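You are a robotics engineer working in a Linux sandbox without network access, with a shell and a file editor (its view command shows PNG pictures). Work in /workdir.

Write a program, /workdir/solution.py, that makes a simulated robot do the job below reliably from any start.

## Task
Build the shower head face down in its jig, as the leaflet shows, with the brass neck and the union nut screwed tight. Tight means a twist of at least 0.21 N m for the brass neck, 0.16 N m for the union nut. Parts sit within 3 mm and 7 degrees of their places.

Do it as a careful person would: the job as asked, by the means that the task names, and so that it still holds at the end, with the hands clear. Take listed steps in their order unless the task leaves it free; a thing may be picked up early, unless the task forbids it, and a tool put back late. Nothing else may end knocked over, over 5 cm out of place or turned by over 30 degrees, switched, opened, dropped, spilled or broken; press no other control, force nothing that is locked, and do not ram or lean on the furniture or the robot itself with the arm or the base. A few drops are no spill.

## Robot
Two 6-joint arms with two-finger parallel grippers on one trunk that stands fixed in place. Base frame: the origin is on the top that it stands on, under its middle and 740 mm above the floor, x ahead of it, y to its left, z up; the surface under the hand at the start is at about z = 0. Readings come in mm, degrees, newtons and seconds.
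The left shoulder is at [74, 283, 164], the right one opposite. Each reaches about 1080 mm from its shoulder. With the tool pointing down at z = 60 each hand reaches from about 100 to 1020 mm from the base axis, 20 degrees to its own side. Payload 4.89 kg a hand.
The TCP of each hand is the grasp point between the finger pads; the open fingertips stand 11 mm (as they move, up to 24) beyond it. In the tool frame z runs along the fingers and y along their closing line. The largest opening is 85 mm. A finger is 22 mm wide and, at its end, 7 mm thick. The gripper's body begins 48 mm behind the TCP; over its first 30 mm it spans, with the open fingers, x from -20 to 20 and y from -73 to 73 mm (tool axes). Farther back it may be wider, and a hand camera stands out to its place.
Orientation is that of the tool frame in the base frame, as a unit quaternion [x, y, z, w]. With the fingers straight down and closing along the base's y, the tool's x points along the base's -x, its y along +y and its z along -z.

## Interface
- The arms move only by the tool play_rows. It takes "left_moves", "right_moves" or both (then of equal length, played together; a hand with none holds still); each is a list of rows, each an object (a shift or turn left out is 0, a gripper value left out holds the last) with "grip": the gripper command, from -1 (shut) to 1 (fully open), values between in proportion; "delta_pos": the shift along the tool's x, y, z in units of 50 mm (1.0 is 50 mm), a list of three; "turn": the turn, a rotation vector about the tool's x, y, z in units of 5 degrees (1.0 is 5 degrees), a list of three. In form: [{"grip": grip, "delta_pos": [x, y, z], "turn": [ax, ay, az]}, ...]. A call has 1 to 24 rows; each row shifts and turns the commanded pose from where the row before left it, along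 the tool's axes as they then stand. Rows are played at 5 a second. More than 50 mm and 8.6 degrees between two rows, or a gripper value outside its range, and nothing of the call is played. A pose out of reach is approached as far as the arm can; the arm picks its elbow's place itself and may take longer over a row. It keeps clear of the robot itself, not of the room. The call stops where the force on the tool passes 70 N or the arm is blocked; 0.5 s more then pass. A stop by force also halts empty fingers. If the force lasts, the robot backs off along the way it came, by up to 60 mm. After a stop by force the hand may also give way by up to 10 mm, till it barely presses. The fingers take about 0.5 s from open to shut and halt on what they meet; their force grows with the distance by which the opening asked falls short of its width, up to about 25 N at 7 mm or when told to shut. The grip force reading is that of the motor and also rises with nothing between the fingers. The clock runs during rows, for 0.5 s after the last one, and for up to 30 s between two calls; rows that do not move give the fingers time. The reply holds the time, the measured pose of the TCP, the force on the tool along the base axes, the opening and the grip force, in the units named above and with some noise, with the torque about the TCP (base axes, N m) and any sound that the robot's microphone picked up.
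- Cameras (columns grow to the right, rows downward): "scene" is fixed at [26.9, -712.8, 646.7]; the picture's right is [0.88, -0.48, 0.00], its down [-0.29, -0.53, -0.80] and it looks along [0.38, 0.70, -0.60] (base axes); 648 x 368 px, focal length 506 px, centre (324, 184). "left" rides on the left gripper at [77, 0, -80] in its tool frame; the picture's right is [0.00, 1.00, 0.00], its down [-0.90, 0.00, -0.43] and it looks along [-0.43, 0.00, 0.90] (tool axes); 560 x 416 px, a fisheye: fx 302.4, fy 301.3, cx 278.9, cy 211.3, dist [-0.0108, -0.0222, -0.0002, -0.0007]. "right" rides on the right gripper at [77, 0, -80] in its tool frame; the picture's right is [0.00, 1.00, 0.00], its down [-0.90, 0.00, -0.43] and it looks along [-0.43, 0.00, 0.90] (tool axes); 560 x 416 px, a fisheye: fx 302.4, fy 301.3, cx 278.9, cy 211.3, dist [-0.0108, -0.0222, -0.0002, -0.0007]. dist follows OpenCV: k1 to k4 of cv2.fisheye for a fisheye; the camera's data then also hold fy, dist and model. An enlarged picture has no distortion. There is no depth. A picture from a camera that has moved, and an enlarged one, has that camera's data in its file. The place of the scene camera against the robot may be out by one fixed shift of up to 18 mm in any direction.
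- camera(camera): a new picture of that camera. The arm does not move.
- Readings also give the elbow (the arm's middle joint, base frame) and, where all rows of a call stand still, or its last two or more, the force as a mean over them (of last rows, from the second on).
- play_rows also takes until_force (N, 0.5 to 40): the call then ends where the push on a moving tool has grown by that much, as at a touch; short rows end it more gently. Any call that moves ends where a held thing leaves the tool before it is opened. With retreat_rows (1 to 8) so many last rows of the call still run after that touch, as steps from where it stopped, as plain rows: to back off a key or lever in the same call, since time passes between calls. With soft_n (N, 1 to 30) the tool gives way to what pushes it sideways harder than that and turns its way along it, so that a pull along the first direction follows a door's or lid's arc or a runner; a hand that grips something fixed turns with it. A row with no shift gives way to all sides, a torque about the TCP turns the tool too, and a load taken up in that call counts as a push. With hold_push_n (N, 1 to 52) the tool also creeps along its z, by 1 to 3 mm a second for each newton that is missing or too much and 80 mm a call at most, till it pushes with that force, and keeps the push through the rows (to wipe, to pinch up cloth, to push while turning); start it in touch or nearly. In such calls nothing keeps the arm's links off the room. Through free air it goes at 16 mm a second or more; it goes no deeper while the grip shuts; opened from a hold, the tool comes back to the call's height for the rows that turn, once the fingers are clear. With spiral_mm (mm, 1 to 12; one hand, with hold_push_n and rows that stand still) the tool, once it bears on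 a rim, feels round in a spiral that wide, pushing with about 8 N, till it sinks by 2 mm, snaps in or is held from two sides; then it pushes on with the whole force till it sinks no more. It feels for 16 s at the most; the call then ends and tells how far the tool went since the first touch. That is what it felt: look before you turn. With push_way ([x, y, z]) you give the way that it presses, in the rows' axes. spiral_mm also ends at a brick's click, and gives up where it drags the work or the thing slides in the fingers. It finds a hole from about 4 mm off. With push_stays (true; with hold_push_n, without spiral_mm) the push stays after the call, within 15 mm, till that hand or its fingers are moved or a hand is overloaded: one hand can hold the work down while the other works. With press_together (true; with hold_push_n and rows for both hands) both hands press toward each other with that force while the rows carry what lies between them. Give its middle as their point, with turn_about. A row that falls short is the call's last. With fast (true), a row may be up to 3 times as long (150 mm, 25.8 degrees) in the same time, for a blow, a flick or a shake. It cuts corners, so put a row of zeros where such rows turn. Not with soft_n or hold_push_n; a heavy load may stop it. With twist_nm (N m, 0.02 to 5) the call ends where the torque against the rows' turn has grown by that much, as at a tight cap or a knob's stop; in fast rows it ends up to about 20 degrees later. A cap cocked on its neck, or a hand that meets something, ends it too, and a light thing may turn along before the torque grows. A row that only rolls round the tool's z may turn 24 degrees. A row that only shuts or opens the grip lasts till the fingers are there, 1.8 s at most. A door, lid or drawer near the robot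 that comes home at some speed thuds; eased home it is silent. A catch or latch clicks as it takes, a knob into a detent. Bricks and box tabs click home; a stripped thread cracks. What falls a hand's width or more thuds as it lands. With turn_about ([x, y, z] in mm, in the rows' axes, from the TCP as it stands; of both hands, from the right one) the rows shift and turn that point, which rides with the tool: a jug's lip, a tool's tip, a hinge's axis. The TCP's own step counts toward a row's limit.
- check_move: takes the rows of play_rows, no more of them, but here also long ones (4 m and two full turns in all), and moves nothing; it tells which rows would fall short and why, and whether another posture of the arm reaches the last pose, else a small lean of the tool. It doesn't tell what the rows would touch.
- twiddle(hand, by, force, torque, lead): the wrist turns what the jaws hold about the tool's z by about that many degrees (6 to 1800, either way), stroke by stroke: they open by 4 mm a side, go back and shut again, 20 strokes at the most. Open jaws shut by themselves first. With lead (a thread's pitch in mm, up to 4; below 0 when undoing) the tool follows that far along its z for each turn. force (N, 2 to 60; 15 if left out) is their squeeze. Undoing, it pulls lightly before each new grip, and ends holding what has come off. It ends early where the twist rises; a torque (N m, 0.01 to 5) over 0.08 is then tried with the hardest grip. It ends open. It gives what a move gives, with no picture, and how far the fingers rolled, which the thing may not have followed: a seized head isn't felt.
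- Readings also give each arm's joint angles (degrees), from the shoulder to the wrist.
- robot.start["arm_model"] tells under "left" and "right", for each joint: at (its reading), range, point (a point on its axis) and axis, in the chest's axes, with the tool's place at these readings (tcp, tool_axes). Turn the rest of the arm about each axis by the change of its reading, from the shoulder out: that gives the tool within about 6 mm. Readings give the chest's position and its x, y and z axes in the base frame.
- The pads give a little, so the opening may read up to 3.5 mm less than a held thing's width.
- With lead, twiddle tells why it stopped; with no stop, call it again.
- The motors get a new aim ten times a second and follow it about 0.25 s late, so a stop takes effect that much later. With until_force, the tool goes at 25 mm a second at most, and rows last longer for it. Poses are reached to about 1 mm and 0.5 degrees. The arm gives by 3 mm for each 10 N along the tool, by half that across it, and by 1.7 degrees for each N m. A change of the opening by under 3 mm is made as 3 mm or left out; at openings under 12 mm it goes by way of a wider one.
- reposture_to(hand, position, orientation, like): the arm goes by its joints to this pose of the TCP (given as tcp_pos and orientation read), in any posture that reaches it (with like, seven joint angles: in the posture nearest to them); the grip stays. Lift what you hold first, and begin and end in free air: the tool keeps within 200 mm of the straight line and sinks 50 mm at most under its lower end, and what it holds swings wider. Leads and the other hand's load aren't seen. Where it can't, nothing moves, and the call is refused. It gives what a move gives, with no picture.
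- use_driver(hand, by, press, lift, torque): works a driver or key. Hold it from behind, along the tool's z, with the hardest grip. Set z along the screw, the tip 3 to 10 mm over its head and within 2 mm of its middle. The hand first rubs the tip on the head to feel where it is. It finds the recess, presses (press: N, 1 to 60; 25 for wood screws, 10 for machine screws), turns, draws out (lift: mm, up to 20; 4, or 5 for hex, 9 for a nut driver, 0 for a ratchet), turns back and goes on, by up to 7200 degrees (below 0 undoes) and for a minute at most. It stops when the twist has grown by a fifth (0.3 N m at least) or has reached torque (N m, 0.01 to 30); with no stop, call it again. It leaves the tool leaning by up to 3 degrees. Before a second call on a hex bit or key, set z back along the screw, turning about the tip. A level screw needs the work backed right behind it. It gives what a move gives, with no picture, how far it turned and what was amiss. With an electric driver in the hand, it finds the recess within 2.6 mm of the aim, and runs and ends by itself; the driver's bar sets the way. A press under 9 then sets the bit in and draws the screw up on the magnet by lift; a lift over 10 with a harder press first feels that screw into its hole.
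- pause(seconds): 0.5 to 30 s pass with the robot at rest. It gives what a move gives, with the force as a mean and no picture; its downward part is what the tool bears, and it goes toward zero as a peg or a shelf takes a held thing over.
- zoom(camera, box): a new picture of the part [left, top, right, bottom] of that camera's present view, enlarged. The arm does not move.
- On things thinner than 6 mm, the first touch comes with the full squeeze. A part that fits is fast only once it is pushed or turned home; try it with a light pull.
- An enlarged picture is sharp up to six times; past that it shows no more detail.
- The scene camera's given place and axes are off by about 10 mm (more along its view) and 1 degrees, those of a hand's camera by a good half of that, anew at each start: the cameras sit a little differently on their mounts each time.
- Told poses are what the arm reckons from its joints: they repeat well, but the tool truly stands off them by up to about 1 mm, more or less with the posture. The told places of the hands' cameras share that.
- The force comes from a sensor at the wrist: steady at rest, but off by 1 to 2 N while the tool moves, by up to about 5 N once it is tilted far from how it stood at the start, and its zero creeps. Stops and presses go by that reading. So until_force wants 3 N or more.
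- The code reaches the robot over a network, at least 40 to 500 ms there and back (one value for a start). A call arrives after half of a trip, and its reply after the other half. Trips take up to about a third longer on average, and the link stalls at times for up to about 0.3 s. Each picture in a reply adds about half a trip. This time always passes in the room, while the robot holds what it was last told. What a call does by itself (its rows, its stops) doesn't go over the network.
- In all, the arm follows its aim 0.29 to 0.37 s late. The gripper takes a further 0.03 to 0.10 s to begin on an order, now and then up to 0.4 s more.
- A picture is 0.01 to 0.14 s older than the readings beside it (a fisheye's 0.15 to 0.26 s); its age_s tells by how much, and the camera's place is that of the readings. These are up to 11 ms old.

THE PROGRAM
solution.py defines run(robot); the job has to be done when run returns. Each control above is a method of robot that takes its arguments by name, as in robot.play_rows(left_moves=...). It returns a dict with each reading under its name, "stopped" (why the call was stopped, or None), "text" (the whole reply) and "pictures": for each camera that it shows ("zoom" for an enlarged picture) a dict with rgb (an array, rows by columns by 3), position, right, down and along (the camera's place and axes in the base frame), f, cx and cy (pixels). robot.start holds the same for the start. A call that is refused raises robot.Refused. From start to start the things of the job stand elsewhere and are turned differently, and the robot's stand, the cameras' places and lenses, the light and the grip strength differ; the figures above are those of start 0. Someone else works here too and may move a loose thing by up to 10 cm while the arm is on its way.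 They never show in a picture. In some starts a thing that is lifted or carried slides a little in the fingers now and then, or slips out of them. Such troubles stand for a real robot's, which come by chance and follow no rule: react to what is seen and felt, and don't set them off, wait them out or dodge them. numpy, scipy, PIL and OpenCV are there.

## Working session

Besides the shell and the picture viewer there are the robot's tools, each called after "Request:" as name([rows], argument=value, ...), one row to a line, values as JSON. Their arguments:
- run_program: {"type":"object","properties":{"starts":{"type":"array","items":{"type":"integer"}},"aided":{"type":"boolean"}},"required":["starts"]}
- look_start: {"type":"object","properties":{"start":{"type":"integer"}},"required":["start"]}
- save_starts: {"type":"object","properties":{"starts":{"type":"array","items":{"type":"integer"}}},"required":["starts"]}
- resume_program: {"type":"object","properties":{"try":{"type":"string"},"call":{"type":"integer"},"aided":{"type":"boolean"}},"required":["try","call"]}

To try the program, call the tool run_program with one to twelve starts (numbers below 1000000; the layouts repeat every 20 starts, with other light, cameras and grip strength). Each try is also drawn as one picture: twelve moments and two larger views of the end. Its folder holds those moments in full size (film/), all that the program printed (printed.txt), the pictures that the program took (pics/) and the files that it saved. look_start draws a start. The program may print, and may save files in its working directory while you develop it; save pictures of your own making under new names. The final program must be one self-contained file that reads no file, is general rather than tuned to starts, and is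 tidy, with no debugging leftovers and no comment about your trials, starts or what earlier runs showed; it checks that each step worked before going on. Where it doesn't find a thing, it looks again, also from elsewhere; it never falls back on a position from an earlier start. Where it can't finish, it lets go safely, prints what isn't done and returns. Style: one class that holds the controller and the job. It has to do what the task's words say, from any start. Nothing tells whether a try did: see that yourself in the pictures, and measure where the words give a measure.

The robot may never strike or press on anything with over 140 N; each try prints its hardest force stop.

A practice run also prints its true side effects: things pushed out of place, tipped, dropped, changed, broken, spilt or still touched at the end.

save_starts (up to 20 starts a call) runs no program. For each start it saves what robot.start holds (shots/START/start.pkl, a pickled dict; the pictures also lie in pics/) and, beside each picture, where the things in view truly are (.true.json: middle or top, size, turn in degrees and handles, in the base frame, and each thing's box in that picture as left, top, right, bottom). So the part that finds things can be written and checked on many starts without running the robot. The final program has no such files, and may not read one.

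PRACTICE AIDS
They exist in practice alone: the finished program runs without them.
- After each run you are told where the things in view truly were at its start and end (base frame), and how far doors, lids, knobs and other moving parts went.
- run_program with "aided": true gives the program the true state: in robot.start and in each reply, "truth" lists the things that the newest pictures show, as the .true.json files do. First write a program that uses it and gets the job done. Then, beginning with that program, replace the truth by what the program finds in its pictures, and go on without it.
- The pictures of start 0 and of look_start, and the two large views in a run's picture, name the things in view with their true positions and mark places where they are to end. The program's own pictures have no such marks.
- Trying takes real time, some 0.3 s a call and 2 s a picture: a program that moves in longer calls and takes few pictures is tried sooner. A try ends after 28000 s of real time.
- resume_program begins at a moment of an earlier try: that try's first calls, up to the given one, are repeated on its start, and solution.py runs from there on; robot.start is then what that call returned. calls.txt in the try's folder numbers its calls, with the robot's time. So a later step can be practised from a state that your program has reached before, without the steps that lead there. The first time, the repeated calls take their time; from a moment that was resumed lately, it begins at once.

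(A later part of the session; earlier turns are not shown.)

```bash
cd /workdir && sed -n 420,850p dev/sol.py
```

```text
        middle = np.clip((pixels.min(0) + pixels.max(0)) / 2, half, size - half)
        box = [int(edge) for edge in (*middle - half, *middle + half)]
        return self.view_of(self.call("zoom", camera=self.hand, box=box)["pictures"]["zoom"])

    def zoom_on(self, *things, margin=8):
        """An enlarged view of these (name, pose)."""
        points = np.vstack([apply(pose, self.hull_of(name)) for name, pose in things])
        return self.zoom((points[:, None] + np.r_[np.eye(3), -np.eye(3)] * margin).reshape(-1, 3))

    def inside(self, name, points):
        """Which points (in the thing's own frame) lie within its material."""
        shape, hit = SHAPES[name], np.zeros(points.shape[:-1], bool)
        for kind in {"round", "square"} & set(shape):
            if (name, kind) not in self.sections:
                section = np.zeros((420, 800), np.uint8)
                cv2.fillPoly(section, [np.int32(np.array(shape[kind])[:, :2] * 10 + (0.5, 5.5))], 1)
                self.sections[name, kind] = cv2.erode(section, np.ones((3, 3), np.uint8)) > 0
            x, y, z = np.moveaxis(points, -1, 0)
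            span = np.hypot(x, y) if kind == "round" else np.maximum(np.abs(x), np.abs(y) - shape.get("longer", 0))
            hit |= self.sections[name, kind][np.clip(z * 10 + 5.5, 0, 419).astype(int),
                                             np.clip(span * 10 + 0.5, 0, 799).astype(int)]
        return hit

    @staticmethod
    def behind_hand(view, points):
        """Which points the gripper hides from its own camera."""
        to_tool = inv(view["tool"])
        eye, points = apply(to_tool, view["pose"][:3, 3]), apply(to_tool, points)
        hidden = np.zeros(points.shape[:-1], bool)
        for x in (20, 11.5, 6, 0, -6, -11.5, -20):
            share = (eye[0] - x) / np.maximum(eye[0] - points[..., 0], 1e-6)
            y, z = (eye[k] + share * (points[..., k] - eye[k]) for k in (1, 2))
            back, out = tip_reach(view["width"]) - z, np.abs(y) - view["width"] / 2
            finger = (abs(x) < 12) & (back > -1) & (out > 0) & (out < 9 + 0.4 * back)
            linkage = (back > 33) & (out > min(0, 10 - view["width"] / 2) * (back - 33) / 30) & (np.abs(y) < 77)
            hidden |= (share < 1) & (finger | linkage | (z < -44))
        return hidden

    def outline(self, name, pose, view, others):
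        """Points and tangents (in the thing's own frame) along those of its edges that this view shows."""
        shape, eye, pieces = SHAPES[name], apply(inv(pose), view["pose"][:3, 3]), []

        def ring(middle, radius, count):
            angle = np.linspace(0, 2 * np.pi, count, endpoint=False)
            spoke = np.c_[np.cos(angle), np.sin(angle), np.zeros(count)]
            pieces.append(np.c_[middle + radius * spoke, np.cross((0, 0, 1), spoke)])

        def line(start, end, count):
            way = np.subtract(end, start)
            pieces.append(np.c_[start + np.outer(np.linspace(0.04, 0.96, count), way), np.tile(way / norm(way), (count, 1))])

        profile, fallen = shape.get("round", []), "square" not in shape and tilt_of(pose) > FALLEN
        for (radius0, z0, _), (radius, z, shows) in zip(profile, profile[1:]):
            if shows == 1 or (shows and fallen):
                ring((0, 0, z), radius, 48)
            if z > z0 + 1.5 if fallen else shows == 1 and radius0 == radius and z > z0 + 4:
                grazing = (radius0 + (radius - radius0) * (eye[2] - z0) / (z - z0)) / np.hypot(*eye[:2])
                for side in (-1, 1) if abs(grazing) < 1 else ():
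                    angle = np.arctan2(eye[1], eye[0]) + side * np.arccos(grazing)
                    spoke = np.array([np.cos(angle), np.sin(angle)])
                    line((*radius0 * spoke, z0), (*radius * spoke, z), int(z - z0) + 1 if fallen else 8)
        for half, z, shows in shape.get("square", []):
            corners = np.array([(1, 1), (-1, 1), (-1, -1), (1, -1), (1, 1)]) * (half, half + shape.get("longer", 0))
            for start, end in zip(corners, corners[1:]) if shows else ():
                line((*start, z), (*end, z), 30)
        for x, y in np.mgrid[-40:41:10, -40:41:10].reshape(2, -1).T if "dots" in shape else ():
            if np.hypot(x, y) > 17:
                ring((x, y, shape["dots"][0]), shape["dots"][1], 4)
        points, tangents = np.hsplit(np.vstack(pieces), 2)

        towards = (eye - points) / norm(eye - points, axis=1, keepdims=True)
        rays = points[:, None] + towards[:, None] * np.r_[0.3:3:0.3, 3:70:0.8, 70:130:2][:, None]
        hidden = self.inside(name, rays).any(1) | self.behind_hand(view, apply(pose, points))
        for other, place in others:
            hidden |= self.inside(other, apply(inv(place) @ pose, rays)).any(1)
        pixels = project(view, apply(pose, points))
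        hidden |= ((pixels < 4) | (pixels > np.array(view["rgb"].shape[1::-1]) - 5)).any(1)
        return points[~hidden], tangents[~hidden]

    @staticmethod
    def normals(view, pose, points, tangents):
        pixels = project(view, apply(pose, points))
        along = project(view, apply(pose, points + 0.05 * tangents)) - pixels
        along /= np.maximum(norm(along, axis=-1, keepdims=True), 1e-9)
        return pixels, np.stack([along[..., 1], -along[..., 0]], -1)

    def agreement(self, name, poses, view, blur, others):
        """For each of these poses, how well the picture's edges run along the thing's outline (-1 to 1)."""
        if blur not in view:
            smooth = np.log(cv2.GaussianBlur(view["rgb"], (0, 0), blur) + 20)
            gx, gy = (cv2.Sobel(smooth, -1, *axis) * blur / 8 for axis in ((1, 0), (0, 1)))
            energy = (gx * gx + gy * gy).sum(-1) + 0.03 ** 2
            view[blur] = np.dstack([(gx * gx - gy * gy).sum(-1) / energy, 2 * (gx * gy).sum(-1) / energy])
        points, tangents = self.outline(name, poses[len(poses) // 2], view, others)
        scores = np.zeros(len(poses))
        for first in range(0, len(poses) if len(points) > 20 else 0, 500):
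            pixels, normal = self.normals(view, poses[first:first + 500], points, tangents)
            field, (nx, ny) = sample(view[blur], pixels), np.moveaxis(normal, -1, 0)
            scores[first:first + 500] = (field[..., 0] * (nx * nx - ny * ny) + field[..., 1] * 2 * nx * ny).mean(1)
        return scores

    @staticmethod
    def find_edges(view, pixels, normal, reach):
        """For each pixel, the offset along its normal to the likeliest edge, and a weight for that edge."""
        if "smooth" not in view:
            view["smooth"] = cv2.GaussianBlur(view["rgb"], (0, 0), 0.8)
        steps = np.arange(-reach - 1.5, reach + 1.6, 0.5)
        across = pixels[:, None] + normal[:, None] * steps[:, None]
        along = (normal[:, ::-1] * (1, -1))[:, None]
        profile = sum(sample(view["smooth"], across + along * shift) for shift in (-1.5, 0, 1.5)) / 3
        slope = norm(profile[:, 4:] - profile[:, :-4], axis=-1)
        peak = (slope[:, 1:-1] >= slope[:, :-2]) & (slope[:, 1:-1] > slope[:, 2:])
        contrast = slope[:, 1:-1] / (profile[:, 3:-3].mean(-1) + 25)
        strength = contrast ** 2 / (contrast ** 2 + 0.08 ** 2) * peak
        best = (strength * contrast ** 0.25 * np.exp(-(steps[3:-3] / reach) ** 2)).argmax(1)
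        rows = np.arange(len(best))
        before, at, after = (slope[rows, best + k] for k in range(3))
        shift = np.clip(0.5 * (before - after) / np.minimum(before - 2 * at + after, -1e-6), -0.5, 0.5)
        return steps[3:-3][best] + 0.5 * shift, strength[rows, best]

    def refine(self, name, views, axes, offset, step, spread, reaches, others):
        """Pulls the pose axes @ step @ offset onto the pictures' edges; gives the step and the share of outline found."""
        outlines = [(view, *self.outline(name, axes @ as_pose(step) @ offset, view, others)) for view in views]
        outlines = [outline for outline in outlines if len(outline[1]) > 20]
        if not outlines:
            return step, 0.0
        for reach in reaches:
            poses, found = axes @ as_pose(step + np.r_[np.zeros((1, 6)), np.eye(6) * 0.01]) @ offset, []
            for view, points, tangents in outlines:
                pixels, normal = self.normals(view, poses[0], points, tangents)
                slopes = ((project(view, apply(poses[1:], points)) - pixels) * normal).sum(-1).T / 0.01
                found.append((slopes, *self.find_edges(view, pixels, normal, reach)))
            slopes, gaps, strength = (np.concatenate(column) for column in zip(*found))
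            change = np.zeros(6)
            for scale in (reach, reach / 2, reach / 4):
                weight = strength / (1 + ((gaps - slopes @ change) / scale) ** 2) ** 2 / (0.5 * reach) ** 2
                change = np.linalg.solve(slopes.T * weight @ slopes + np.diag(spread ** -2.0),
                                         slopes.T * weight @ gaps - step / spread ** 2)
            step = step + change
        return step, float(np.mean(strength * np.exp(-(gaps - slopes @ change) ** 2 / 1.5)))

    def locate(self, name, views, expected, spans, spread, others=(), axes=None):
        """Finds a thing's pose and the quality of that fit.  `spans` are searched round the expected pose and `spread`
        is how far it is likely to be off, both along and about `axes` (level ones at its middle, unless given)."""
        size, height = extent(name)
        if axes is None:
            axes = frame(apply(expected, (0, 0, height / 2)), (0, 0, heading_of(expected)))
        offset, spans, spread = inv(axes) @ expected, np.array(spans, float), np.array(spread, float)
        pixel = norm(axes[:3, 3] - views[0]["pose"][:3, 3]) / views[0]["focal"][0]
        unit, blur = np.r_[1, 1, 1.3, np.full(3, 57 / size)] * pixel, 2.0
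        while np.prod(2 * np.ceil(spans / (1.5 * blur * unit)) + 1) > 5000:
            blur += 1
        ticks = [np.linspace(-span, span, 2 * int(np.ceil(span / (1.5 * blur * u))) + 1) for span, u in zip(spans, unit)]
        steps = np.stack(np.meshgrid(*ticks, indexing="ij"), -1).reshape(-1, 6)
        scores = sum(self.agreement(name, axes @ as_pose(steps) @ offset, view, blur, others) for view in views)
        reaches, fits = [reach for reach in (2 * blur, 1.4 * blur, blur) if reach > 4] + [4, 3, 2, 2], []
        while len(fits) < 5 and scores.max() > -np.inf:
            start = steps[scores.argmax()]
            fits.append(self.refine(name, views, axes, offset, start, spread, reaches, others))
            scores[(np.abs(steps - start) < 2.2 * blur * unit).all(1)] = -np.inf
        step, quality = self.refine(name, views, axes, offset, max(fits, key=lambda fit: fit[1])[0], spread, (3, 2, 2), others)
        return axes @ as_pose(step) @ offset, quality

    def locate_anyhow(self, name, views, middle, supports, others):
        """Finds a part that lies in any attitude near a point, on one of these heights; gives its pose and the fit."""
        square, hull, centre = name in SQUARE_PARTS, self.hull_of(name), frame((0, 0, extent(name)[1] / 2))
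        pixel = norm(middle - views[0]["pose"][:3, 3]) / views[0]["focal"][0]
        poses = []
        for tilt in range(0, 41, 10) if square else range(0, 181, 15):
            for heading in np.linspace(0, 360, int((36 if square else 30) * np.sin(np.radians(tilt))) + 1, endpoint=False):
                for turn in range(0, 90, 6) if square else (0,):
                    pose = frame(turn=(0, 0, heading)) @ frame(turn=(0, tilt, 0)) @ frame(turn=(0, 0, turn)) @ inv(centre)
                    poses += [frame((*middle[:2], support - apply(pose, hull)[:, 2].min())) @ pose for support in supports]
        for ticks, layers, kept in ((np.linspace(-14, 14, 15), [0], 90), (np.linspace(-1.6, 1.6, 5), [-1, 0, 1], 24)):
            shifts = frame(np.stack(np.meshgrid(ticks, ticks, layers), -1).reshape(-1, 3) * (1.6 if square else 1))
            blur, tried = 0.65 * norm(shifts[len(layers)] - shifts[0]) / pixel, []
            for pose in poses:
                scores = sum(self.agreement(name, shifts @ pose, view, blur, others) for view in views)
                tried.append((scores.max(), shifts[scores.argmax()] @ pose))
            poses = [pose for _, pose in sorted(tried, key=lambda trial: -trial[0])[:kept]]
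        fits = []
        for pose in poses:
            step, spread = np.zeros(6), np.array([4, 4, 4, 8, 8, 5 if square else 0.01])
            for reaches in ((2 / pixel, 1.3 / pixel, 4), (4, 3, 2, 2)):
                step, quality = self.refine(name, views, pose @ centre, inv(centre), step, spread, reaches, others)
            fits.append((pose @ centre @ as_pose(step) @ inv(centre), quality))
        return max(fits, key=lambda fit: fit[1])

    # ---------------------------------------------------------------- finding things

    def from_above(self, view, solids):
        """The view drawn onto the plan of the table, and where it shows the table's level past these solids."""
        pixels, eye = project(view, PLAN), view["pose"][:3, 3]
        seen = ((pixels > 2) & (pixels < np.array(view["rgb"].shape[1::-1]) - 3)).all(-1)
        seen &= (norm(pixels - view["centre"], axis=-1) < 0.96 * view["focal"][0])
        seen = np.uint8(seen & ~ndimage.maximum_filter(self.behind_hand(view, PLAN), 25))
        angle = np.radians(np.arange(11, 360, 22.5))
        circle = np.c_[np.cos(angle), np.sin(angle)]
        for pose, half, radius in solids:
            section = np.sign(circle) * half[:2] + circle * (radius + 6)
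            corners = np.vstack([apply(pose, np.c_[section, np.full(len(circle), z)]) for z in np.linspace(-1, 1, 9) * half[2]])
            corners = corners[corners[:, 2] < eye[2] - 25]
            if len(corners):
                shadow = eye[:2] + (corners - eye)[:, :2] * (eye[2] - PLAN[0, 0, 2]) / (eye[2] - corners[:, 2:])
                cv2.fillConvexPoly(seen, cv2.convexHull(np.int32((shadow - PLAN[0, 0, :2])[:, ::-1] / CELL)), 0)
        return sample(cv2.GaussianBlur(view["rgb"], (0, 0), 0.8), pixels), seen > 0

    def arm_links(self):
        links = []
        for hand, base in self.bases.items():
            bearing = np.radians(self.bearing(hand, *self.posture(hand, self.tool(hand))[:2]))
            inward = SIDES[hand] * np.array([np.sin(bearing), -np.cos(bearing), 0])
            hub = np.r_[base, self.readings["chest position"][2]]
            links += [rod(hub, hub + 205 * inward, 66),
                      rod(hub + ARM_OFFSET * inward, self.readings[f"{hand}_elbow"] + ARM_OFFSET * inward, 60)]
        return links

    @staticmethod
    def redness(colours):
        """The table is red, and nothing large on it is."""
        return (colours[..., 0] - colours[..., 1]) / (colours.sum(-1) + 30)

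    @staticmethod
    def match(patch, half, headings, open_behind=False):
        """How well a rectangle of this half size matches the patches at each place of the plan, and its heading."""
        x, y = (np.indices((2 * int(norm(half) / CELL) + 21,) * 2) - int(norm(half) / CELL) - 10) * CELL
        scores = []
        for heading in np.radians(headings):
            along, across = x * np.cos(heading) + y * np.sin(heading), y * np.cos(heading) - x * np.sin(heading)
            out = np.maximum(np.abs(along) - half[0], np.abs(across) - half[1])
            border = (out > 0) & (out < 12) & ((along < half[0]) | (not open_behind))
            kernel = (out <= 0) / (out <= 0).sum() - border / border.sum()
            scores.append(cv2.filter2D(np.float32(patch), -1, kernel, borderType=cv2.BORDER_CONSTANT))
        return np.max(scores, 0), np.asarray(headings)[np.argmax(scores, 0)]

    @staticmethod
    def peaks(score, least, apart):
        cells = np.argwhere((score == ndimage.maximum_filter(score, int(2 * apart / CELL))) & (score > least))
        return sorted(map(tuple, cells), key=lambda cell: -score[cell])

    def go_to_survey_view(self, x, y, lean):
        return self.travel(hand_pose((x, SIDES[self.hand] * y, SURVEY_HEIGHT), 0, lean))

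    def find_furniture(self):
        """Finds the jig, the leaflet and the table's edges, beyond which walls may stand."""
        for self.hand in SIDES:
            self.move(raised(self.tool(), max(SURVEY_HEIGHT - self.tool()[2, 3], 0)))
        for self.hand in SIDES:
            self.park()
        reddest = np.full(PLAN.shape[:2], -np.inf)
        for views in (SURVEY_VIEWS[:2], SURVEY_VIEWS[2:]):
            for hand in SIDES:
                self.use(hand)
                for view in views:
                    if self.go_to_survey_view(*view):
                        colours, seen = self.from_above(self.picture(), self.furniture + self.arm_links())
                        reddest = np.where(seen, np.maximum(reddest, self.redness(colours)), reddest)
            table = reddest > 0.5 * np.percentile(reddest[reddest > -1], 75)
            patch, found = ~table & (reddest > -1), []
            for half, headings, behind in (((68, 75), range(-90, 90, 5), False), ((20, 210), np.arange(-30, 31, 1.5), True)):
                score, heading = self.match(patch, half, headings, behind)
                cell = np.unravel_index(score.argmax(), score.shape)
                found.append((score[cell], frame((*PLAN[cell][:2], 0), (0, 0, heading[cell]))))
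            if min(found[0][0], found[1][0]) > 0.62:
                break
        else:
            raise RuntimeError("the jig and the leaflet weren't found")
        self.jig, leaflet = found[0][1], found[1][1]
        self.furniture.append(prism(leaflet @ frame((-23, 0, 0), (0, 36, 0)) @ frame((60, 0, 0)), 0, 335, (60, 216)))
        labels, _ = ndimage.label(ndimage.minimum_filter(table, 11))
        top = PLAN[labels == np.bincount(labels[labels > 0]).argmax()]
        for x, y in ((top[:, 0].max() + 1010, 0), (0, top[:, 1].min() - 1010), (0, top[:, 1].max() + 1010)):
            self.furniture.append(prism(frame((x, y, 0)), 0, 280, (1000, 1000)))

    def calibrate(self):
        """Finds how the working hand's camera truly sits, and the jig, from views of the jig all round."""
        views, fits = [], []
        for heading, height in ((-100, 110), (-35, 110), (30, 110), (95, 110), (0, 180), (60, 180), (-60, 180)):
            if len(fits) < 4:
                bearing = self.bearing(self.hand, *self.posture(self.hand, hand_pose(self.jig[:3, 3]))[:2])
                self.go_above(self.jig[:3, 3], height, bearing + heading + np.array([0, -15, 15]))
                view = self.zoom_on(("jig", self.jig), margin=22)
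                fit, quality = self.locate("jig", [view], self.jig, (13, 13, 16, 0, 0, 0), (20, 20, 20, 2, 2, 5))
                if quality > 0.55:
                    views.append(view)
                    fits.append(fit)
        if len(fits) < 3:
            raise RuntimeError("the jig wasn't seen well enough")
        (half, height), longer = extent("jig"), SHAPES["jig"]["longer"]
        corners = np.array([(x * half, y * (half + longer), height) for x in (-1, 1) for y in (-1, 1)])

        def misfit(unknown):
            gaps = [(project(dict(view, pose=view["told"] @ as_pose(unknown[:6])), apply(self.jig @ as_pose(unknown[6:]), corners))
                     - project(view, apply(fit, corners))) * norm(fit[:3, 3] - view["pose"][:3, 3]) / view["focal"]
                    for view, fit in zip(views, fits)]
            return np.r_[np.ravel(gaps) / 0.5, unknown / (6, 6, 10, 0.7, 0.7, 0.7, 50, 50, 0.7, 0.15, 0.15, 20)]

        solved = least_squares(misfit, np.zeros(12), loss="soft_l1").x
        self.mounts[self.hand] = as_pose(solved[:6])
        self.jig = self.jig @ frame((*solved[6:8], 0), (0, 0, solved[11]))

    def note(self, name, pose, quality=1.0):
        self.loose[name], self.fit_quality[name], self.last_seen[name] = pose, quality, pose[:3, 3]

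    def identify(self, names, spot, span):
        """Zooms in on a pose of the plan, and notes the part that fits best there."""
        size = max(extent(name)[0] for name in names) * (1.42 if names[0] in SQUARE_PARTS else 1) + span
        view = self.zoom(apply(spot, np.mgrid[-1:2:2, -1:2:2, 0:2].reshape(3, -1).T * (size, size, 35)))
        fits = []
        for name in names:
            square, height = name in SQUARE_PARTS, 0 if name in SQUARE_PARTS else extent(name)[1] * 0.6 - PLAN[0, 0, 2]
            eye = view["pose"][:3, 3]
            expected = frame((*(eye[:2] - spot[:2, 3]) * height / eye[2], 0)) @ spot
            pose, quality = self.locate(name, [view], expected, (span, span, 0, 0, 0, 6 * square),
                                        (30, 30, 1, 0.3, 0.3, 10 if square else 0.01))
            fits.append((quality, name, pose))
        quality, name, pose = max(fits, key=lambda fit: fit[0])
        if quality > (self.fit_quality[name] if name in self.loose else GOOD_FIT):
            self.note(name, raised(pose, -pose[2, 3]), quality)

    def spots(self, view, square):
        """Poses on the table at which a view shows a square or a small thing that isn't accounted for."""
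        colours, seen = self.from_above(view, self.obstacles(self.doubtful()) + self.arm_links())
        if not seen.any():
            return []
        table = seen & (self.redness(colours) > 0.5 * np.percentile(self.redness(colours)[seen], 75))
        if square:
            score, heading = self.match(seen & ~table, (48, 48), np.arange(0, 90, 7.5))
            return [frame((*PLAN[cell][:2], 0), (0, 0, heading[cell])) for cell in self.peaks(score, 0.35, 60)[:4]]
        _, nearest = ndimage.distance_transform_edt(~ndimage.minimum_filter(table, 7), return_indices=True)
        ground = cv2.medianBlur(np.uint8(colours[tuple(nearest)]), 31)
        odd = np.clip(norm(np.log((colours + 20) / (ground + 20.0)), axis=-1) / 0.3 - 0.4, 0, 1)
        ring = np.abs(np.hypot(*np.mgrid[-22:23, -22:23]) * CELL - 36) < 8
        bare = cv2.filter2D(np.float32(table * (1 - odd)), -1, ring / ring.sum(), borderType=cv2.BORDER_CONSTANT)
        score = cv2.GaussianBlur(odd * seen, (0, 0), 3.5) * bare
        return [frame((*PLAN[cell][:2], 0)) for cell in self.peaks(score, 0.18, 20)[:7]]

    def doubtful(self):
        return [name for name in self.loose if self.fit_quality[name] < 0.5]

    def unbuilt(self, square):
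        return [name for name in PARTS if name not in self.built and (name in SQUARE_PARTS) == square]

    def survey_views(self):
        """Gives views of the table from high up, one after another."""
        for hand in sorted(SIDES, key=lambda hand: hand != self.hand):
            for view in SURVEY_VIEWS:
                self.use(hand)
                if self.go_to_survey_view(*view):
                    yield self.picture()

    def survey(self):
        """Finds the parts that stand on the table."""
        for view in self.survey_views():
            for square in (True, False):
                for spot in self.spots(view, square):
                    if set(self.unbuilt(square)) - set(self.loose) or self.doubtful():
                        self.identify(self.unbuilt(square), spot, 10)
            if len(self.loose) == len(PARTS) and not self.doubtful():
                return

    def surface(self, points):
        """The height of the jig, the parts or the table under these points."""
        heights = np.zeros(points.shape[:-1])
        for solid in self.obstacles()[len(self.furniture):]:
            level = solid[0][2, 3]
            heights = np.maximum(heights, (distance(points * (1, 1, 0) + (0, 0, level), [solid]) < 0) * (level + solid[1][2]))
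        return heights

    def changes_at_jig(self, square):
        """The points on and beside the jig that look different from when the last part went on."""
        hand, views = self.jig_views[len(self.built)]
        self.use(hand)
        self.grip(85)
        points = apply(self.jig, np.moveaxis(np.mgrid[-140:141:CELL, -140:141:CELL, 0:1], 0, -1)[:, :, 0])
        beside = distance(points, self.solids_of("jig", self.jig))
        points[..., 2] = self.surface(points) + 8
        found = []
        for view in views:
            self.travel_to_best([(0, view["tool"])])
            before, after = (sample(cv2.GaussianBlur(each["rgb"], (0, 0), 1), project(each, points))
                             for each in (view, self.picture()))
            change = np.log((after + 20) / (before + 20))
            change = np.clip(norm(change - np.median(change, axis=(0, 1)), axis=-1) / 0.3 - 0.4, 0, 1)
            covered = (beside < (70 if square else 25)) & (self.redness(after) < self.redness(before))
            score = cv2.GaussianBlur(change * ((beside < 0) | covered), (0, 0), 14 if square else 4)
            found += [(score[cell], points[cell]) for cell in self.peaks(score, 0.2, 25)]
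        return [point for _, point in sorted(found, key=lambda change: -change[0])[:4]]

    def views_round(self, place):
        """Gives views of the table round a place, one after another."""
        for heading in (0, 90, -90):
            self.use_nearer_hand(place)
            with suppress(InterruptedError):
                self.go_above(place * (1, 1, 0), 220, heading + np.array([0, -25, 25]))
                yield self.picture()

    def sightings(self, name):
        """Gives points at which a lost part may lie: first round where it was last, then all over the table."""
        square, place = name in SQUARE_PARTS, self.last_seen.get(name)
        if place is not None and norm(place[:2] - self.jig[:2, 3]) < 170:
            yield from self.changes_at_jig(square)
        for view in chain(self.views_round(place) if place is not None else (), self.survey_views()):
            for spot in self.spots(view, square)[:3]:
                yield spot[:3, 3] + (0, 0, 8)

    def examine(self, name, point, rivals=()):
        """Looks closely at a point from two sides, and notes the part or the rival that lies there in any attitude."""
        square, views = name in SQUARE_PARTS, []
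        self.grip(85)
        for turns in (range(0, 360, 30), (-90, -60, 60, 90)):
            with suppress(InterruptedError):
                self.go_above(point, 130, heading_of(self.tool()) + np.array(turns))
                views.append(self.zoom(point + np.r_[np.eye(3), -np.eye(3)] * (110 if square else 80)))
        supports = set(self.surface(point + np.mgrid[-4:5, -4:5, 0:1].reshape(3, -1).T * (17 if square else 4)).round())
        if norm(point[:2] - self.jig[:2, 3]) < 20:
            supports.add(PARTS[name]["rest"])
        others = [("jig", self.jig), *self.built.items()] if any(supports) else []
        fits = {kind: self.locate_anyhow(kind, views, point, supports, others) for kind in {name, *rivals} if views}
        best = max(fits, key=lambda kind: fits[kind][1] + 0.08 * (kind == name), default=None)
        if best and fits[best][1] > GOOD_FIT + (0.05 if best == name else 0.15):
            self.note(best, self.settled(best, fits[best][0]), fits[best][1])

    def settled(self, name, pose):
        """A fitted pose, made upright and put on the table where it is within the fit's error of that."""
        size, height = extent(name)
        if tilt_of(pose) < 60 / size:
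            pose = frame(apply(pose, (0, 0, height / 2)) - (0, 0, height / 2), (0, 0, heading_of(pose)))
        floor = apply(pose, self.hull_of(name))[:, 2].min()
        return raised(pose, -floor) if floor < 3 else pose
```

```bash
cd /workdir && sed -n 850,1300p dev/sol.py
```

```text
    def search(self, name):
        """Finds a part that isn't where it was."""
        for _ in range(2):
            tried = []
            for point in self.sightings(name):
                if all(norm(point[:2] - other[:2]) > 10 for other in tried):
                    tried.append(point)
                    self.use_nearer_hand(point)
                    self.examine(name, point, self.unbuilt(name in SQUARE_PARTS))
                if name in self.loose:
                    if self.offset_from_jig(self.loose[name])[0] < 4:
                        self.inspect(name)
                    return
        raise RuntimeError(f"the {PARTS[name]['label']} wasn't found")

    # ---------------------------------------------------------------- taking a part

    @staticmethod
    def lean_to_rest(held):
        """The lean of the hand at which a part that is held like this stands on the table, or else lies on it."""
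        if abs(held[1, 2]) > 0.7:
            return 0.0
        lean = np.degrees(np.arctan2(held[0, 2], -held[2, 2]))
        return np.clip(lean if LEANS[0] - 14 < lean < LEANS[1] + 14 else lean - 90 * np.sign(lean), *LEANS)

    def standing_grasps(self, name, pose):
        """The ways to take a part that stands, as (cost, tool pose)."""
        part = PARTS[name]
        for turn in range(0, 360, 15):
            for lean in range(-40, 41, 10):
                low = 1 if lean >= 0 else -1  # the side on which a leaning pad's corner stands lowest
                corner = hand_pose((low * max(11 - abs(lean) / 4, 4), 0, part["tip"]), 0, lean)
                tool = pose @ frame(turn=(0, 0, turn)) @ corner @ frame((low * 11, 0, -tip_reach(part["width"])))
                direct = lean == 0 and (name not in SQUARE_PARTS or turn % 90 == 0)
                yield 0 if direct else 70 + abs(lean) + 10 * (lean < 0), tool

    def fallen_grasps(self, name, pose, floor):
        """The ways to take a part that has fallen over, as (cost, tool pose); the cheapest let it be stood up."""
        reach, axis = tip_reach(PARTS[name]["width"]), pose[:3, 2]
        waist, middle = apply(pose, [(0, 0, PARTS[name]["waist"]), (0, 0, extent(name)[1] / 2)])
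        along = np.degrees(np.arctan2(axis[1], axis[0]))
        ways = [(waist, along + turn, lean, 0) for turn in range(0, 360, 180 if axis[2] > -0.97 else 15)
                for lean in range(-40, 61, 10)]
        if abs(axis[2]) < 0.4:
            ways += [(middle, along + turn, lean, aside) for turn in (-90, 90) for lean in (0, 30) for aside in (-7, 0, 7)]
        for point, heading, lean, aside in ways:
            tool = hand_pose(point, heading, lean) @ frame((aside, 0, 6 - reach))
            tool = raised(tool, max(floor + 1.5 - apply(tool, [(-11, 0, reach), (11, 0, reach)])[:, 2].min(), 0))
            held = inv(tool) @ pose
            tilt = tilt_of(hand_pose((0, 0, 0), 0, self.lean_to_rest(held)) @ held)
            yield 2 * tilt if tilt < 15 else 200 + 4 * abs(tilt - 90) + 100 * (point is middle), tool

    def choose_grasp(self, name, pose):
        """Goes above the best grasp for a part and opens the fingers for it; gives that grasp in the part's frame."""
        hull, fallen = apply(pose, self.hull_of(name)), tilt_of(pose) > FALLEN
        floor, solids = hull[:, 2].min(), self.obstacles([name])
        if not fallen and self.offset_from_jig(pose)[0] < 10:
            solids = self.furniture
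        solids = [solid for solid in solids if tilt_of(solid[0]) > 8 or solid[0][2, 3] + solid[1][2] > floor + 2]

        def way_in(tool, spare):
            width = np.ptp(hull @ tool[:3, 1]) if fallen else PARTS[name]["width"]
            return [raised(tool, z) for z in (0, 15, 30, 50)], min(width + spare, 85)

        options = []
        for cost, tool in self.fallen_grasps(name, pose, floor) if fallen else self.standing_grasps(name, pose):
            poses, opening = way_in(tool, 9)
            options.append((cost + self.cost_of(poses, self.spheres(opening), solids), tool))
        self.grip(PARTS[name]["width"] + 22)
        tool = self.travel_to_best(options, hover=50)
        for spare in (44, 22, 15, 9) if fallen else (22, 15, 9):
            poses, opening = way_in(tool, spare)
            if self.clearances(poses, self.spheres(opening), solids).min() > spare / 4:
                break
        self.grip(opening)
        return inv(pose) @ tool

    def take(self, name):
        """Picks up a part; tells whether it is held so that it can go straight onto the jig."""
        part, pose, square = PARTS[name], self.loose[name], name in SQUARE_PARTS
        self.use_nearer_hand(pose[:3, 3])
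        grasp, fallen = self.choose_grasp(name, pose), tilt_of(pose) > FALLEN
        if fallen:
            pose, quality = self.locate(name, [self.zoom_on((name, pose), margin=55)], pose, (14, 14, 0, 0, 0, 10),
                                        (20, 20, 0.5, 1, 1, 10))
        else:
            pose, quality = self.locate(name, [self.zoom_on((name, pose), margin=12)], pose, (7, 7, 0, 0, 0, 3 * square),
                                        (10, 10, 0.5, 0.2, 0.2, 5 if square else 0.01))
        del self.loose[name]
        if quality < GOOD_FIT:
            raise InterruptedError("it isn't where it was seen")
        self.move(raised(pose @ grasp, 30))
        if self.feel_to(pose @ grasp) > 3:
            raise InterruptedError("the fingers met something on their way down")
        self.grip(0)
        if abs(self.reading("width") - part["width"]) > (14 if fallen else 3) or self.reading("width") < 10:
            raise InterruptedError("the fingers didn't close on it")
        self.held = name, inv(self.tool()) @ pose
        self.rise(20)
        return not fallen and self.measure_hold() and self.is_ready()

    def measure_hold(self):
        """Finds the held part's pose in the fingers; tells whether it was seen."""
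        name, held = self.held
        square = name in SQUARE_PARTS
        squashed = np.diag([1, self.reading("width") / 30 if name == "mat" else 1, 1, 1])
        tool = self.tool()
        pose, quality = self.locate(name, [self.zoom_on((name, tool @ held))], tool @ squashed @ held,
                                    (3, 0 if square else 1.5, 4, 0, 4 * square, 4 * square),
                                    (10, 1, 10, 1, 8, 10 if square else 0.01),
                                    axes=tool @ frame((0, 0, tip_reach(self.reading("width")) - 8)))
        if quality > GOOD_FIT:
            found = inv(squashed) @ inv(tool) @ pose
            self.held = name, frame(found[:3, 3], Rotation.from_matrix(found[:3, :3]).as_rotvec(degrees=True))
        return quality > GOOD_FIT

    def is_ready(self):
        """Whether the held part can go onto the jig as it is held."""
        name, held = self.held
        part, pose = PARTS[name], hand_pose((0, 0, 0)) @ held
        tips = -tip_reach(part["width"]) - pose[2, 3]
        askew = name in SQUARE_PARTS and abs(wrap(heading_of(pose), 90)) > 12
        return tilt_of(pose) < 6 and abs(pose[0, 3]) < 5 and part["tip"] - 2 < tips < part["tip"] + 4 and not askew

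    def set_down(self):
        """Puts the held part on a free spot, standing if the hand can lean far enough for that."""
        name, held = self.held
        lean = self.lean_to_rest(held)
        spheres, solids, here = self.spheres(self.reading("width") + 16), self.obstacles(), self.tool()[:3, 3]
        size, height = extent(name)
        spots = PLAN[100:330:12, ::12].reshape(-1, 3)
        spots = spots[(spots[:, 1] * SIDES[self.hand] > 15) & (norm(spots[:, :2] - self.bases[self.hand], axis=1) > 310)]
        room = distance(spots, solids) - size * (1.42 if name in SQUARE_PARTS else 1)
        costs = norm(spots - here, axis=1) / 10 + np.maximum(60 - room, 0)
        options = []
        for k in np.argsort(costs)[:10]:
            for heading in range(0, 360, 30):
                tool = hand_pose((0, 0, 0), heading, lean)
                middle = apply(tool @ held, (0, 0, height / 2))
                tool = frame((*(spots[k] - middle)[:2], -self.lowest(tool, spheres))) @ tool
                options.append((costs[k] + self.cost_of([tool, raised(tool, 45)], spheres, solids), tool))
        tool = self.travel_to_best(options, hover=30)
        self.feel_to(raised(tool, -4))
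        self.let_go()
        self.examine(name, self.last_seen[name])

    # ---------------------------------------------------------------- building

    def offset_from_jig(self, pose):
        """How far a pose stands off the jig's axis, and its height, tilt and turn against the jig."""
        local = inv(self.jig) @ pose
        return norm(local[:2, 3]), local[2, 3], tilt_of(local), abs(wrap(heading_of(local), 90))

    def is_at(self, name, pose, height):
        off, z, tilt, turn = self.offset_from_jig(pose)
        return off < 2.5 and abs(z - height) < 2 and tilt < 6 and (name not in SQUARE_PARTS or turn < 2)

    def see_jig(self, view, others):
        jig, quality = self.locate("jig", [view], self.jig, (3, 3, 0, 0, 0, 0), (5, 5, 1.5, 0.3, 0.3, 1), others)
        if quality < GOOD_FIT:
            raise InterruptedError("the jig wasn't seen")
        return jig

    def look_at_jig(self, count, *things):
        """Gives enlarged views of the jig from two sides, and keeps whole ones as its look with `count` parts on."""
        self.grip(85)
        wholes, views = [], []
        for turns in ((0, -30, 30), (90, -90, 60, -60)):
            self.go_above(self.jig[:3, 3], 150, heading_of(self.tool()) + np.array(turns))
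            wholes.append(self.picture())
            view = self.zoom_on(("jig", self.jig), *things, margin=12)
            view["pose"] = self.jig @ inv(self.see_jig(view, things)) @ view["pose"]
            views.append(view)
        self.jig_views[count] = self.hand, wholes
        return views

    def inspect(self, name):
        """Looks for a part on top of those that come before it, and notes it if it is seen."""
        square, expected = name in SQUARE_PARTS, raised(self.jig, PARTS[name]["rest"])
        below = list(self.built.items())
        views = self.look_at_jig(len(below) + 1, *below, (name, expected))
        pose, quality = self.locate(name, views, expected, (2, 2, 7, 0, 0, 2 * square),
                                    (4, 4, 10, 4, 4, 5 if square else 0.01), below + [("jig", self.jig)] * bool(below))
        self.last_seen[name] = expected[:3, 3]
        if quality > GOOD_FIT:
            self.note(name, pose)

    def is_seated(self, name):
        return name in self.loose and self.is_at(name, self.loose[name], PARTS[name]["seat"])

    def line_up(self, goal):
        """Brings the held part down to just above a pose, correcting on the way for the arm's friction."""
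        for height, gain in ((8, 1), (5.5, 0.8), (4, 0.6), (3, 0.6), (2.5, 0.5), (2, 0.5), (2, 0.5), (2, 0.5)):
            pose = self.tool() @ self.held[1]
            step = as_step(inv(pose) @ raised(goal, height))
            if height < 3 and norm(step[:2]) < 0.35:
                break
            self.move(pose @ as_pose(step * (gain, gain, 1, gain, gain, gain)) @ inv(self.held[1]))

    def foot_height(self):
        return (self.tool() @ self.held[1])[2, 3]

    def press_down(self, height, feel_round):
        """Lowers and pushes the held part for as long as it sinks; tells whether its foot came down to this height."""
        for _ in range(6):
            before = self.foot_height()
            self.feel_to(raised(self.tool(), height - 1.5 - before))
            self.play([{}] * 5, hold_push_n=8)
            if self.foot_height() < height + 1.5:
                return True
            if self.foot_height() > before - 1:
                if not feel_round:
                    break
                self.play([{}] * 5, hold_push_n=10, spiral_mm=2)
                feel_round = False
        return False

    def insert(self):
        """Carries the held part over the jig and presses it into its place."""
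        name, held = self.held
        part, square = PARTS[name], name in SQUARE_PARTS
        spheres, options = self.spheres(part["width"] + 16), []
        for turn in range(0, 360, 90 if square else 30):
            tool = self.jig @ frame((0, 0, part["entry"] + 12), (0, 0, turn)) @ inv(held)
            swing = abs(self.posture(self.hand, tool)[2] - self.posture(self.hand, self.tool())[2])
            options.append((self.cost_of([tool, raised(tool, -45)], spheres, self.furniture) + swing / 30, tool))
        turn = round(heading_of(inv(self.jig) @ self.travel_to_best(options) @ held))
        for attempt in range(3):
            if not self.measure_hold() or not self.is_ready():
                raise InterruptedError("it has slid in the fingers")
            others = [*self.built.items(), (name, self.tool() @ self.held[1])]
            jig = self.see_jig(self.zoom_on(("jig", self.jig), margin=12), others)
            jig = frame(jig[:3, 3] * (1, 1, 0), (0, 0, heading_of(jig) + turn))
            self.line_up(raised(jig, part["entry"]))
            if self.press_down(part["rest"], feel_round=attempt > 0):
                self.let_go()
                return self.inspect(name)
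            self.rise(part["entry"] + 12 - self.foot_height())
        raise InterruptedError("it didn't go into its place")

    def screw(self, name):
        """Screws down a part that sits on its thread, and measures the twist that it bears."""
        part, pose = PARTS[name], self.loose.pop(name)
        self.grip(part["width"] + 16)
        height = pose[2, 3] + part["tip"] + tip_reach(part["width"])
        self.go_above(pose[:3, 3] * (1, 1, 0), height + 45, range(0, 360, 15), leans=[0])
        jig = self.see_jig(self.zoom_on(("jig", self.jig), margin=12), [*self.built.items(), (name, pose)])
        goal = hand_pose((*(jig @ inv(self.jig) @ pose)[:2, 3], height), heading_of(self.tool()))
        self.move(raised(goal, 25))
        if self.feel_to(goal) > 3:
            raise InterruptedError("the fingers met something on their way down")
        for _ in range(4):
            if self.call("twiddle", hand=self.hand, by=720, force=20, torque=part["twist"] + 0.06,
                         lead=THREAD_PITCH)["stopped"]:
                break
        twist = self.measure_twist(part["twist"] + 0.04)
        self.rise(45)
        self.inspect(name)
        if not self.is_seated(name) or twist < part["twist"] + 0.01:
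            raise InterruptedError("it isn't screwed tight")

    def measure_twist(self, enough):
        """Grips the screwed part and turns it on by small steps; gives the greatest twist that it bore."""
        width = self.reading("width")
        self.play([{}] * 3)
        idle, twist = self.reading("moment")[2], 0.0
        self.grip(0)
        for _ in range(20):
            self.play([{"turn": [0, 0, 0.4]}, {}, {}])
            twist = max(twist, self.reading("moment")[2] - idle)
            if twist > enough:
                break
        self.grip(width)
        return twist

    def check_top(self):
        """Makes sure that the part that went on last is still in its seat; if not, it counts as not built."""
        name, _ = self.built.popitem()
        try:
            self.inspect(name)
        finally:
            if self.is_seated(name):
                self.built[name] = self.loose.pop(name)

    def advance(self, name):
        """Does the next thing that brings a part toward its seat."""
        part = PARTS[name]
        if name not in self.loose:
            self.search(name)
        pose = self.loose[name]
        if "twist" in part and self.is_at(name, pose, np.clip(pose[2, 3], part["seat"], part["rest"])):
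            self.screw(name)
        elif self.shaken and self.offset_from_jig(pose)[0] > 85:
            if self.built:
                self.check_top()
            self.shaken = False
        elif not self.is_seated(name):
            return self.insert() if self.take(name) and not self.shaken else self.set_down()
        if self.is_seated(name):
            self.built[name] = self.loose.pop(name)

    def recover(self):
        """Ends with an empty, open hand above the work."""
        if self.held:
            self.set_down()
        self.grip(max(self.reading("width") + 16, 45))
        self.rise(max(140 - self.tool()[2, 3], 0))

    def build(self):
        self.find_furniture()
        for hand in sorted(SIDES, key=lambda hand: hand != self.hand):
            self.use(hand)
            self.calibrate()
        self.look_at_jig(0)
        self.survey()
        troubles, tidy = 0, True
        for _ in range(120):
            name = next((name for name in PARTS if name not in self.built), None)
            if name is None:
                return
            try:
                if not tidy:
                    self.recover()
                tidy = True
                self.advance(name)
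            except InterruptedError as trouble:
                print(f"The {PARTS[name]['label']}: {trouble}.")
                troubles, tidy, self.shaken = troubles + 1, False, True
                if troubles > MOST_TROUBLES:
                    break
        raise RuntimeError("too many tries went wrong")

    def run(self):
        try:
            self.build()
            print("The shower head is built.")
        except (InterruptedError, RuntimeError) as reason:
            missing = ", ".join(part["label"] for name, part in PARTS.items() if name not in self.built)
            print(f"Stopped, as {reason}. Not in place: {missing}.")
        for step in (self.recover, self.park):
            try:
                step()
            except InterruptedError as trouble:
                print(f"While clearing the hand: {trouble}.")


def run(robot):
    ShowerHeadBuilder(robot).run()
```

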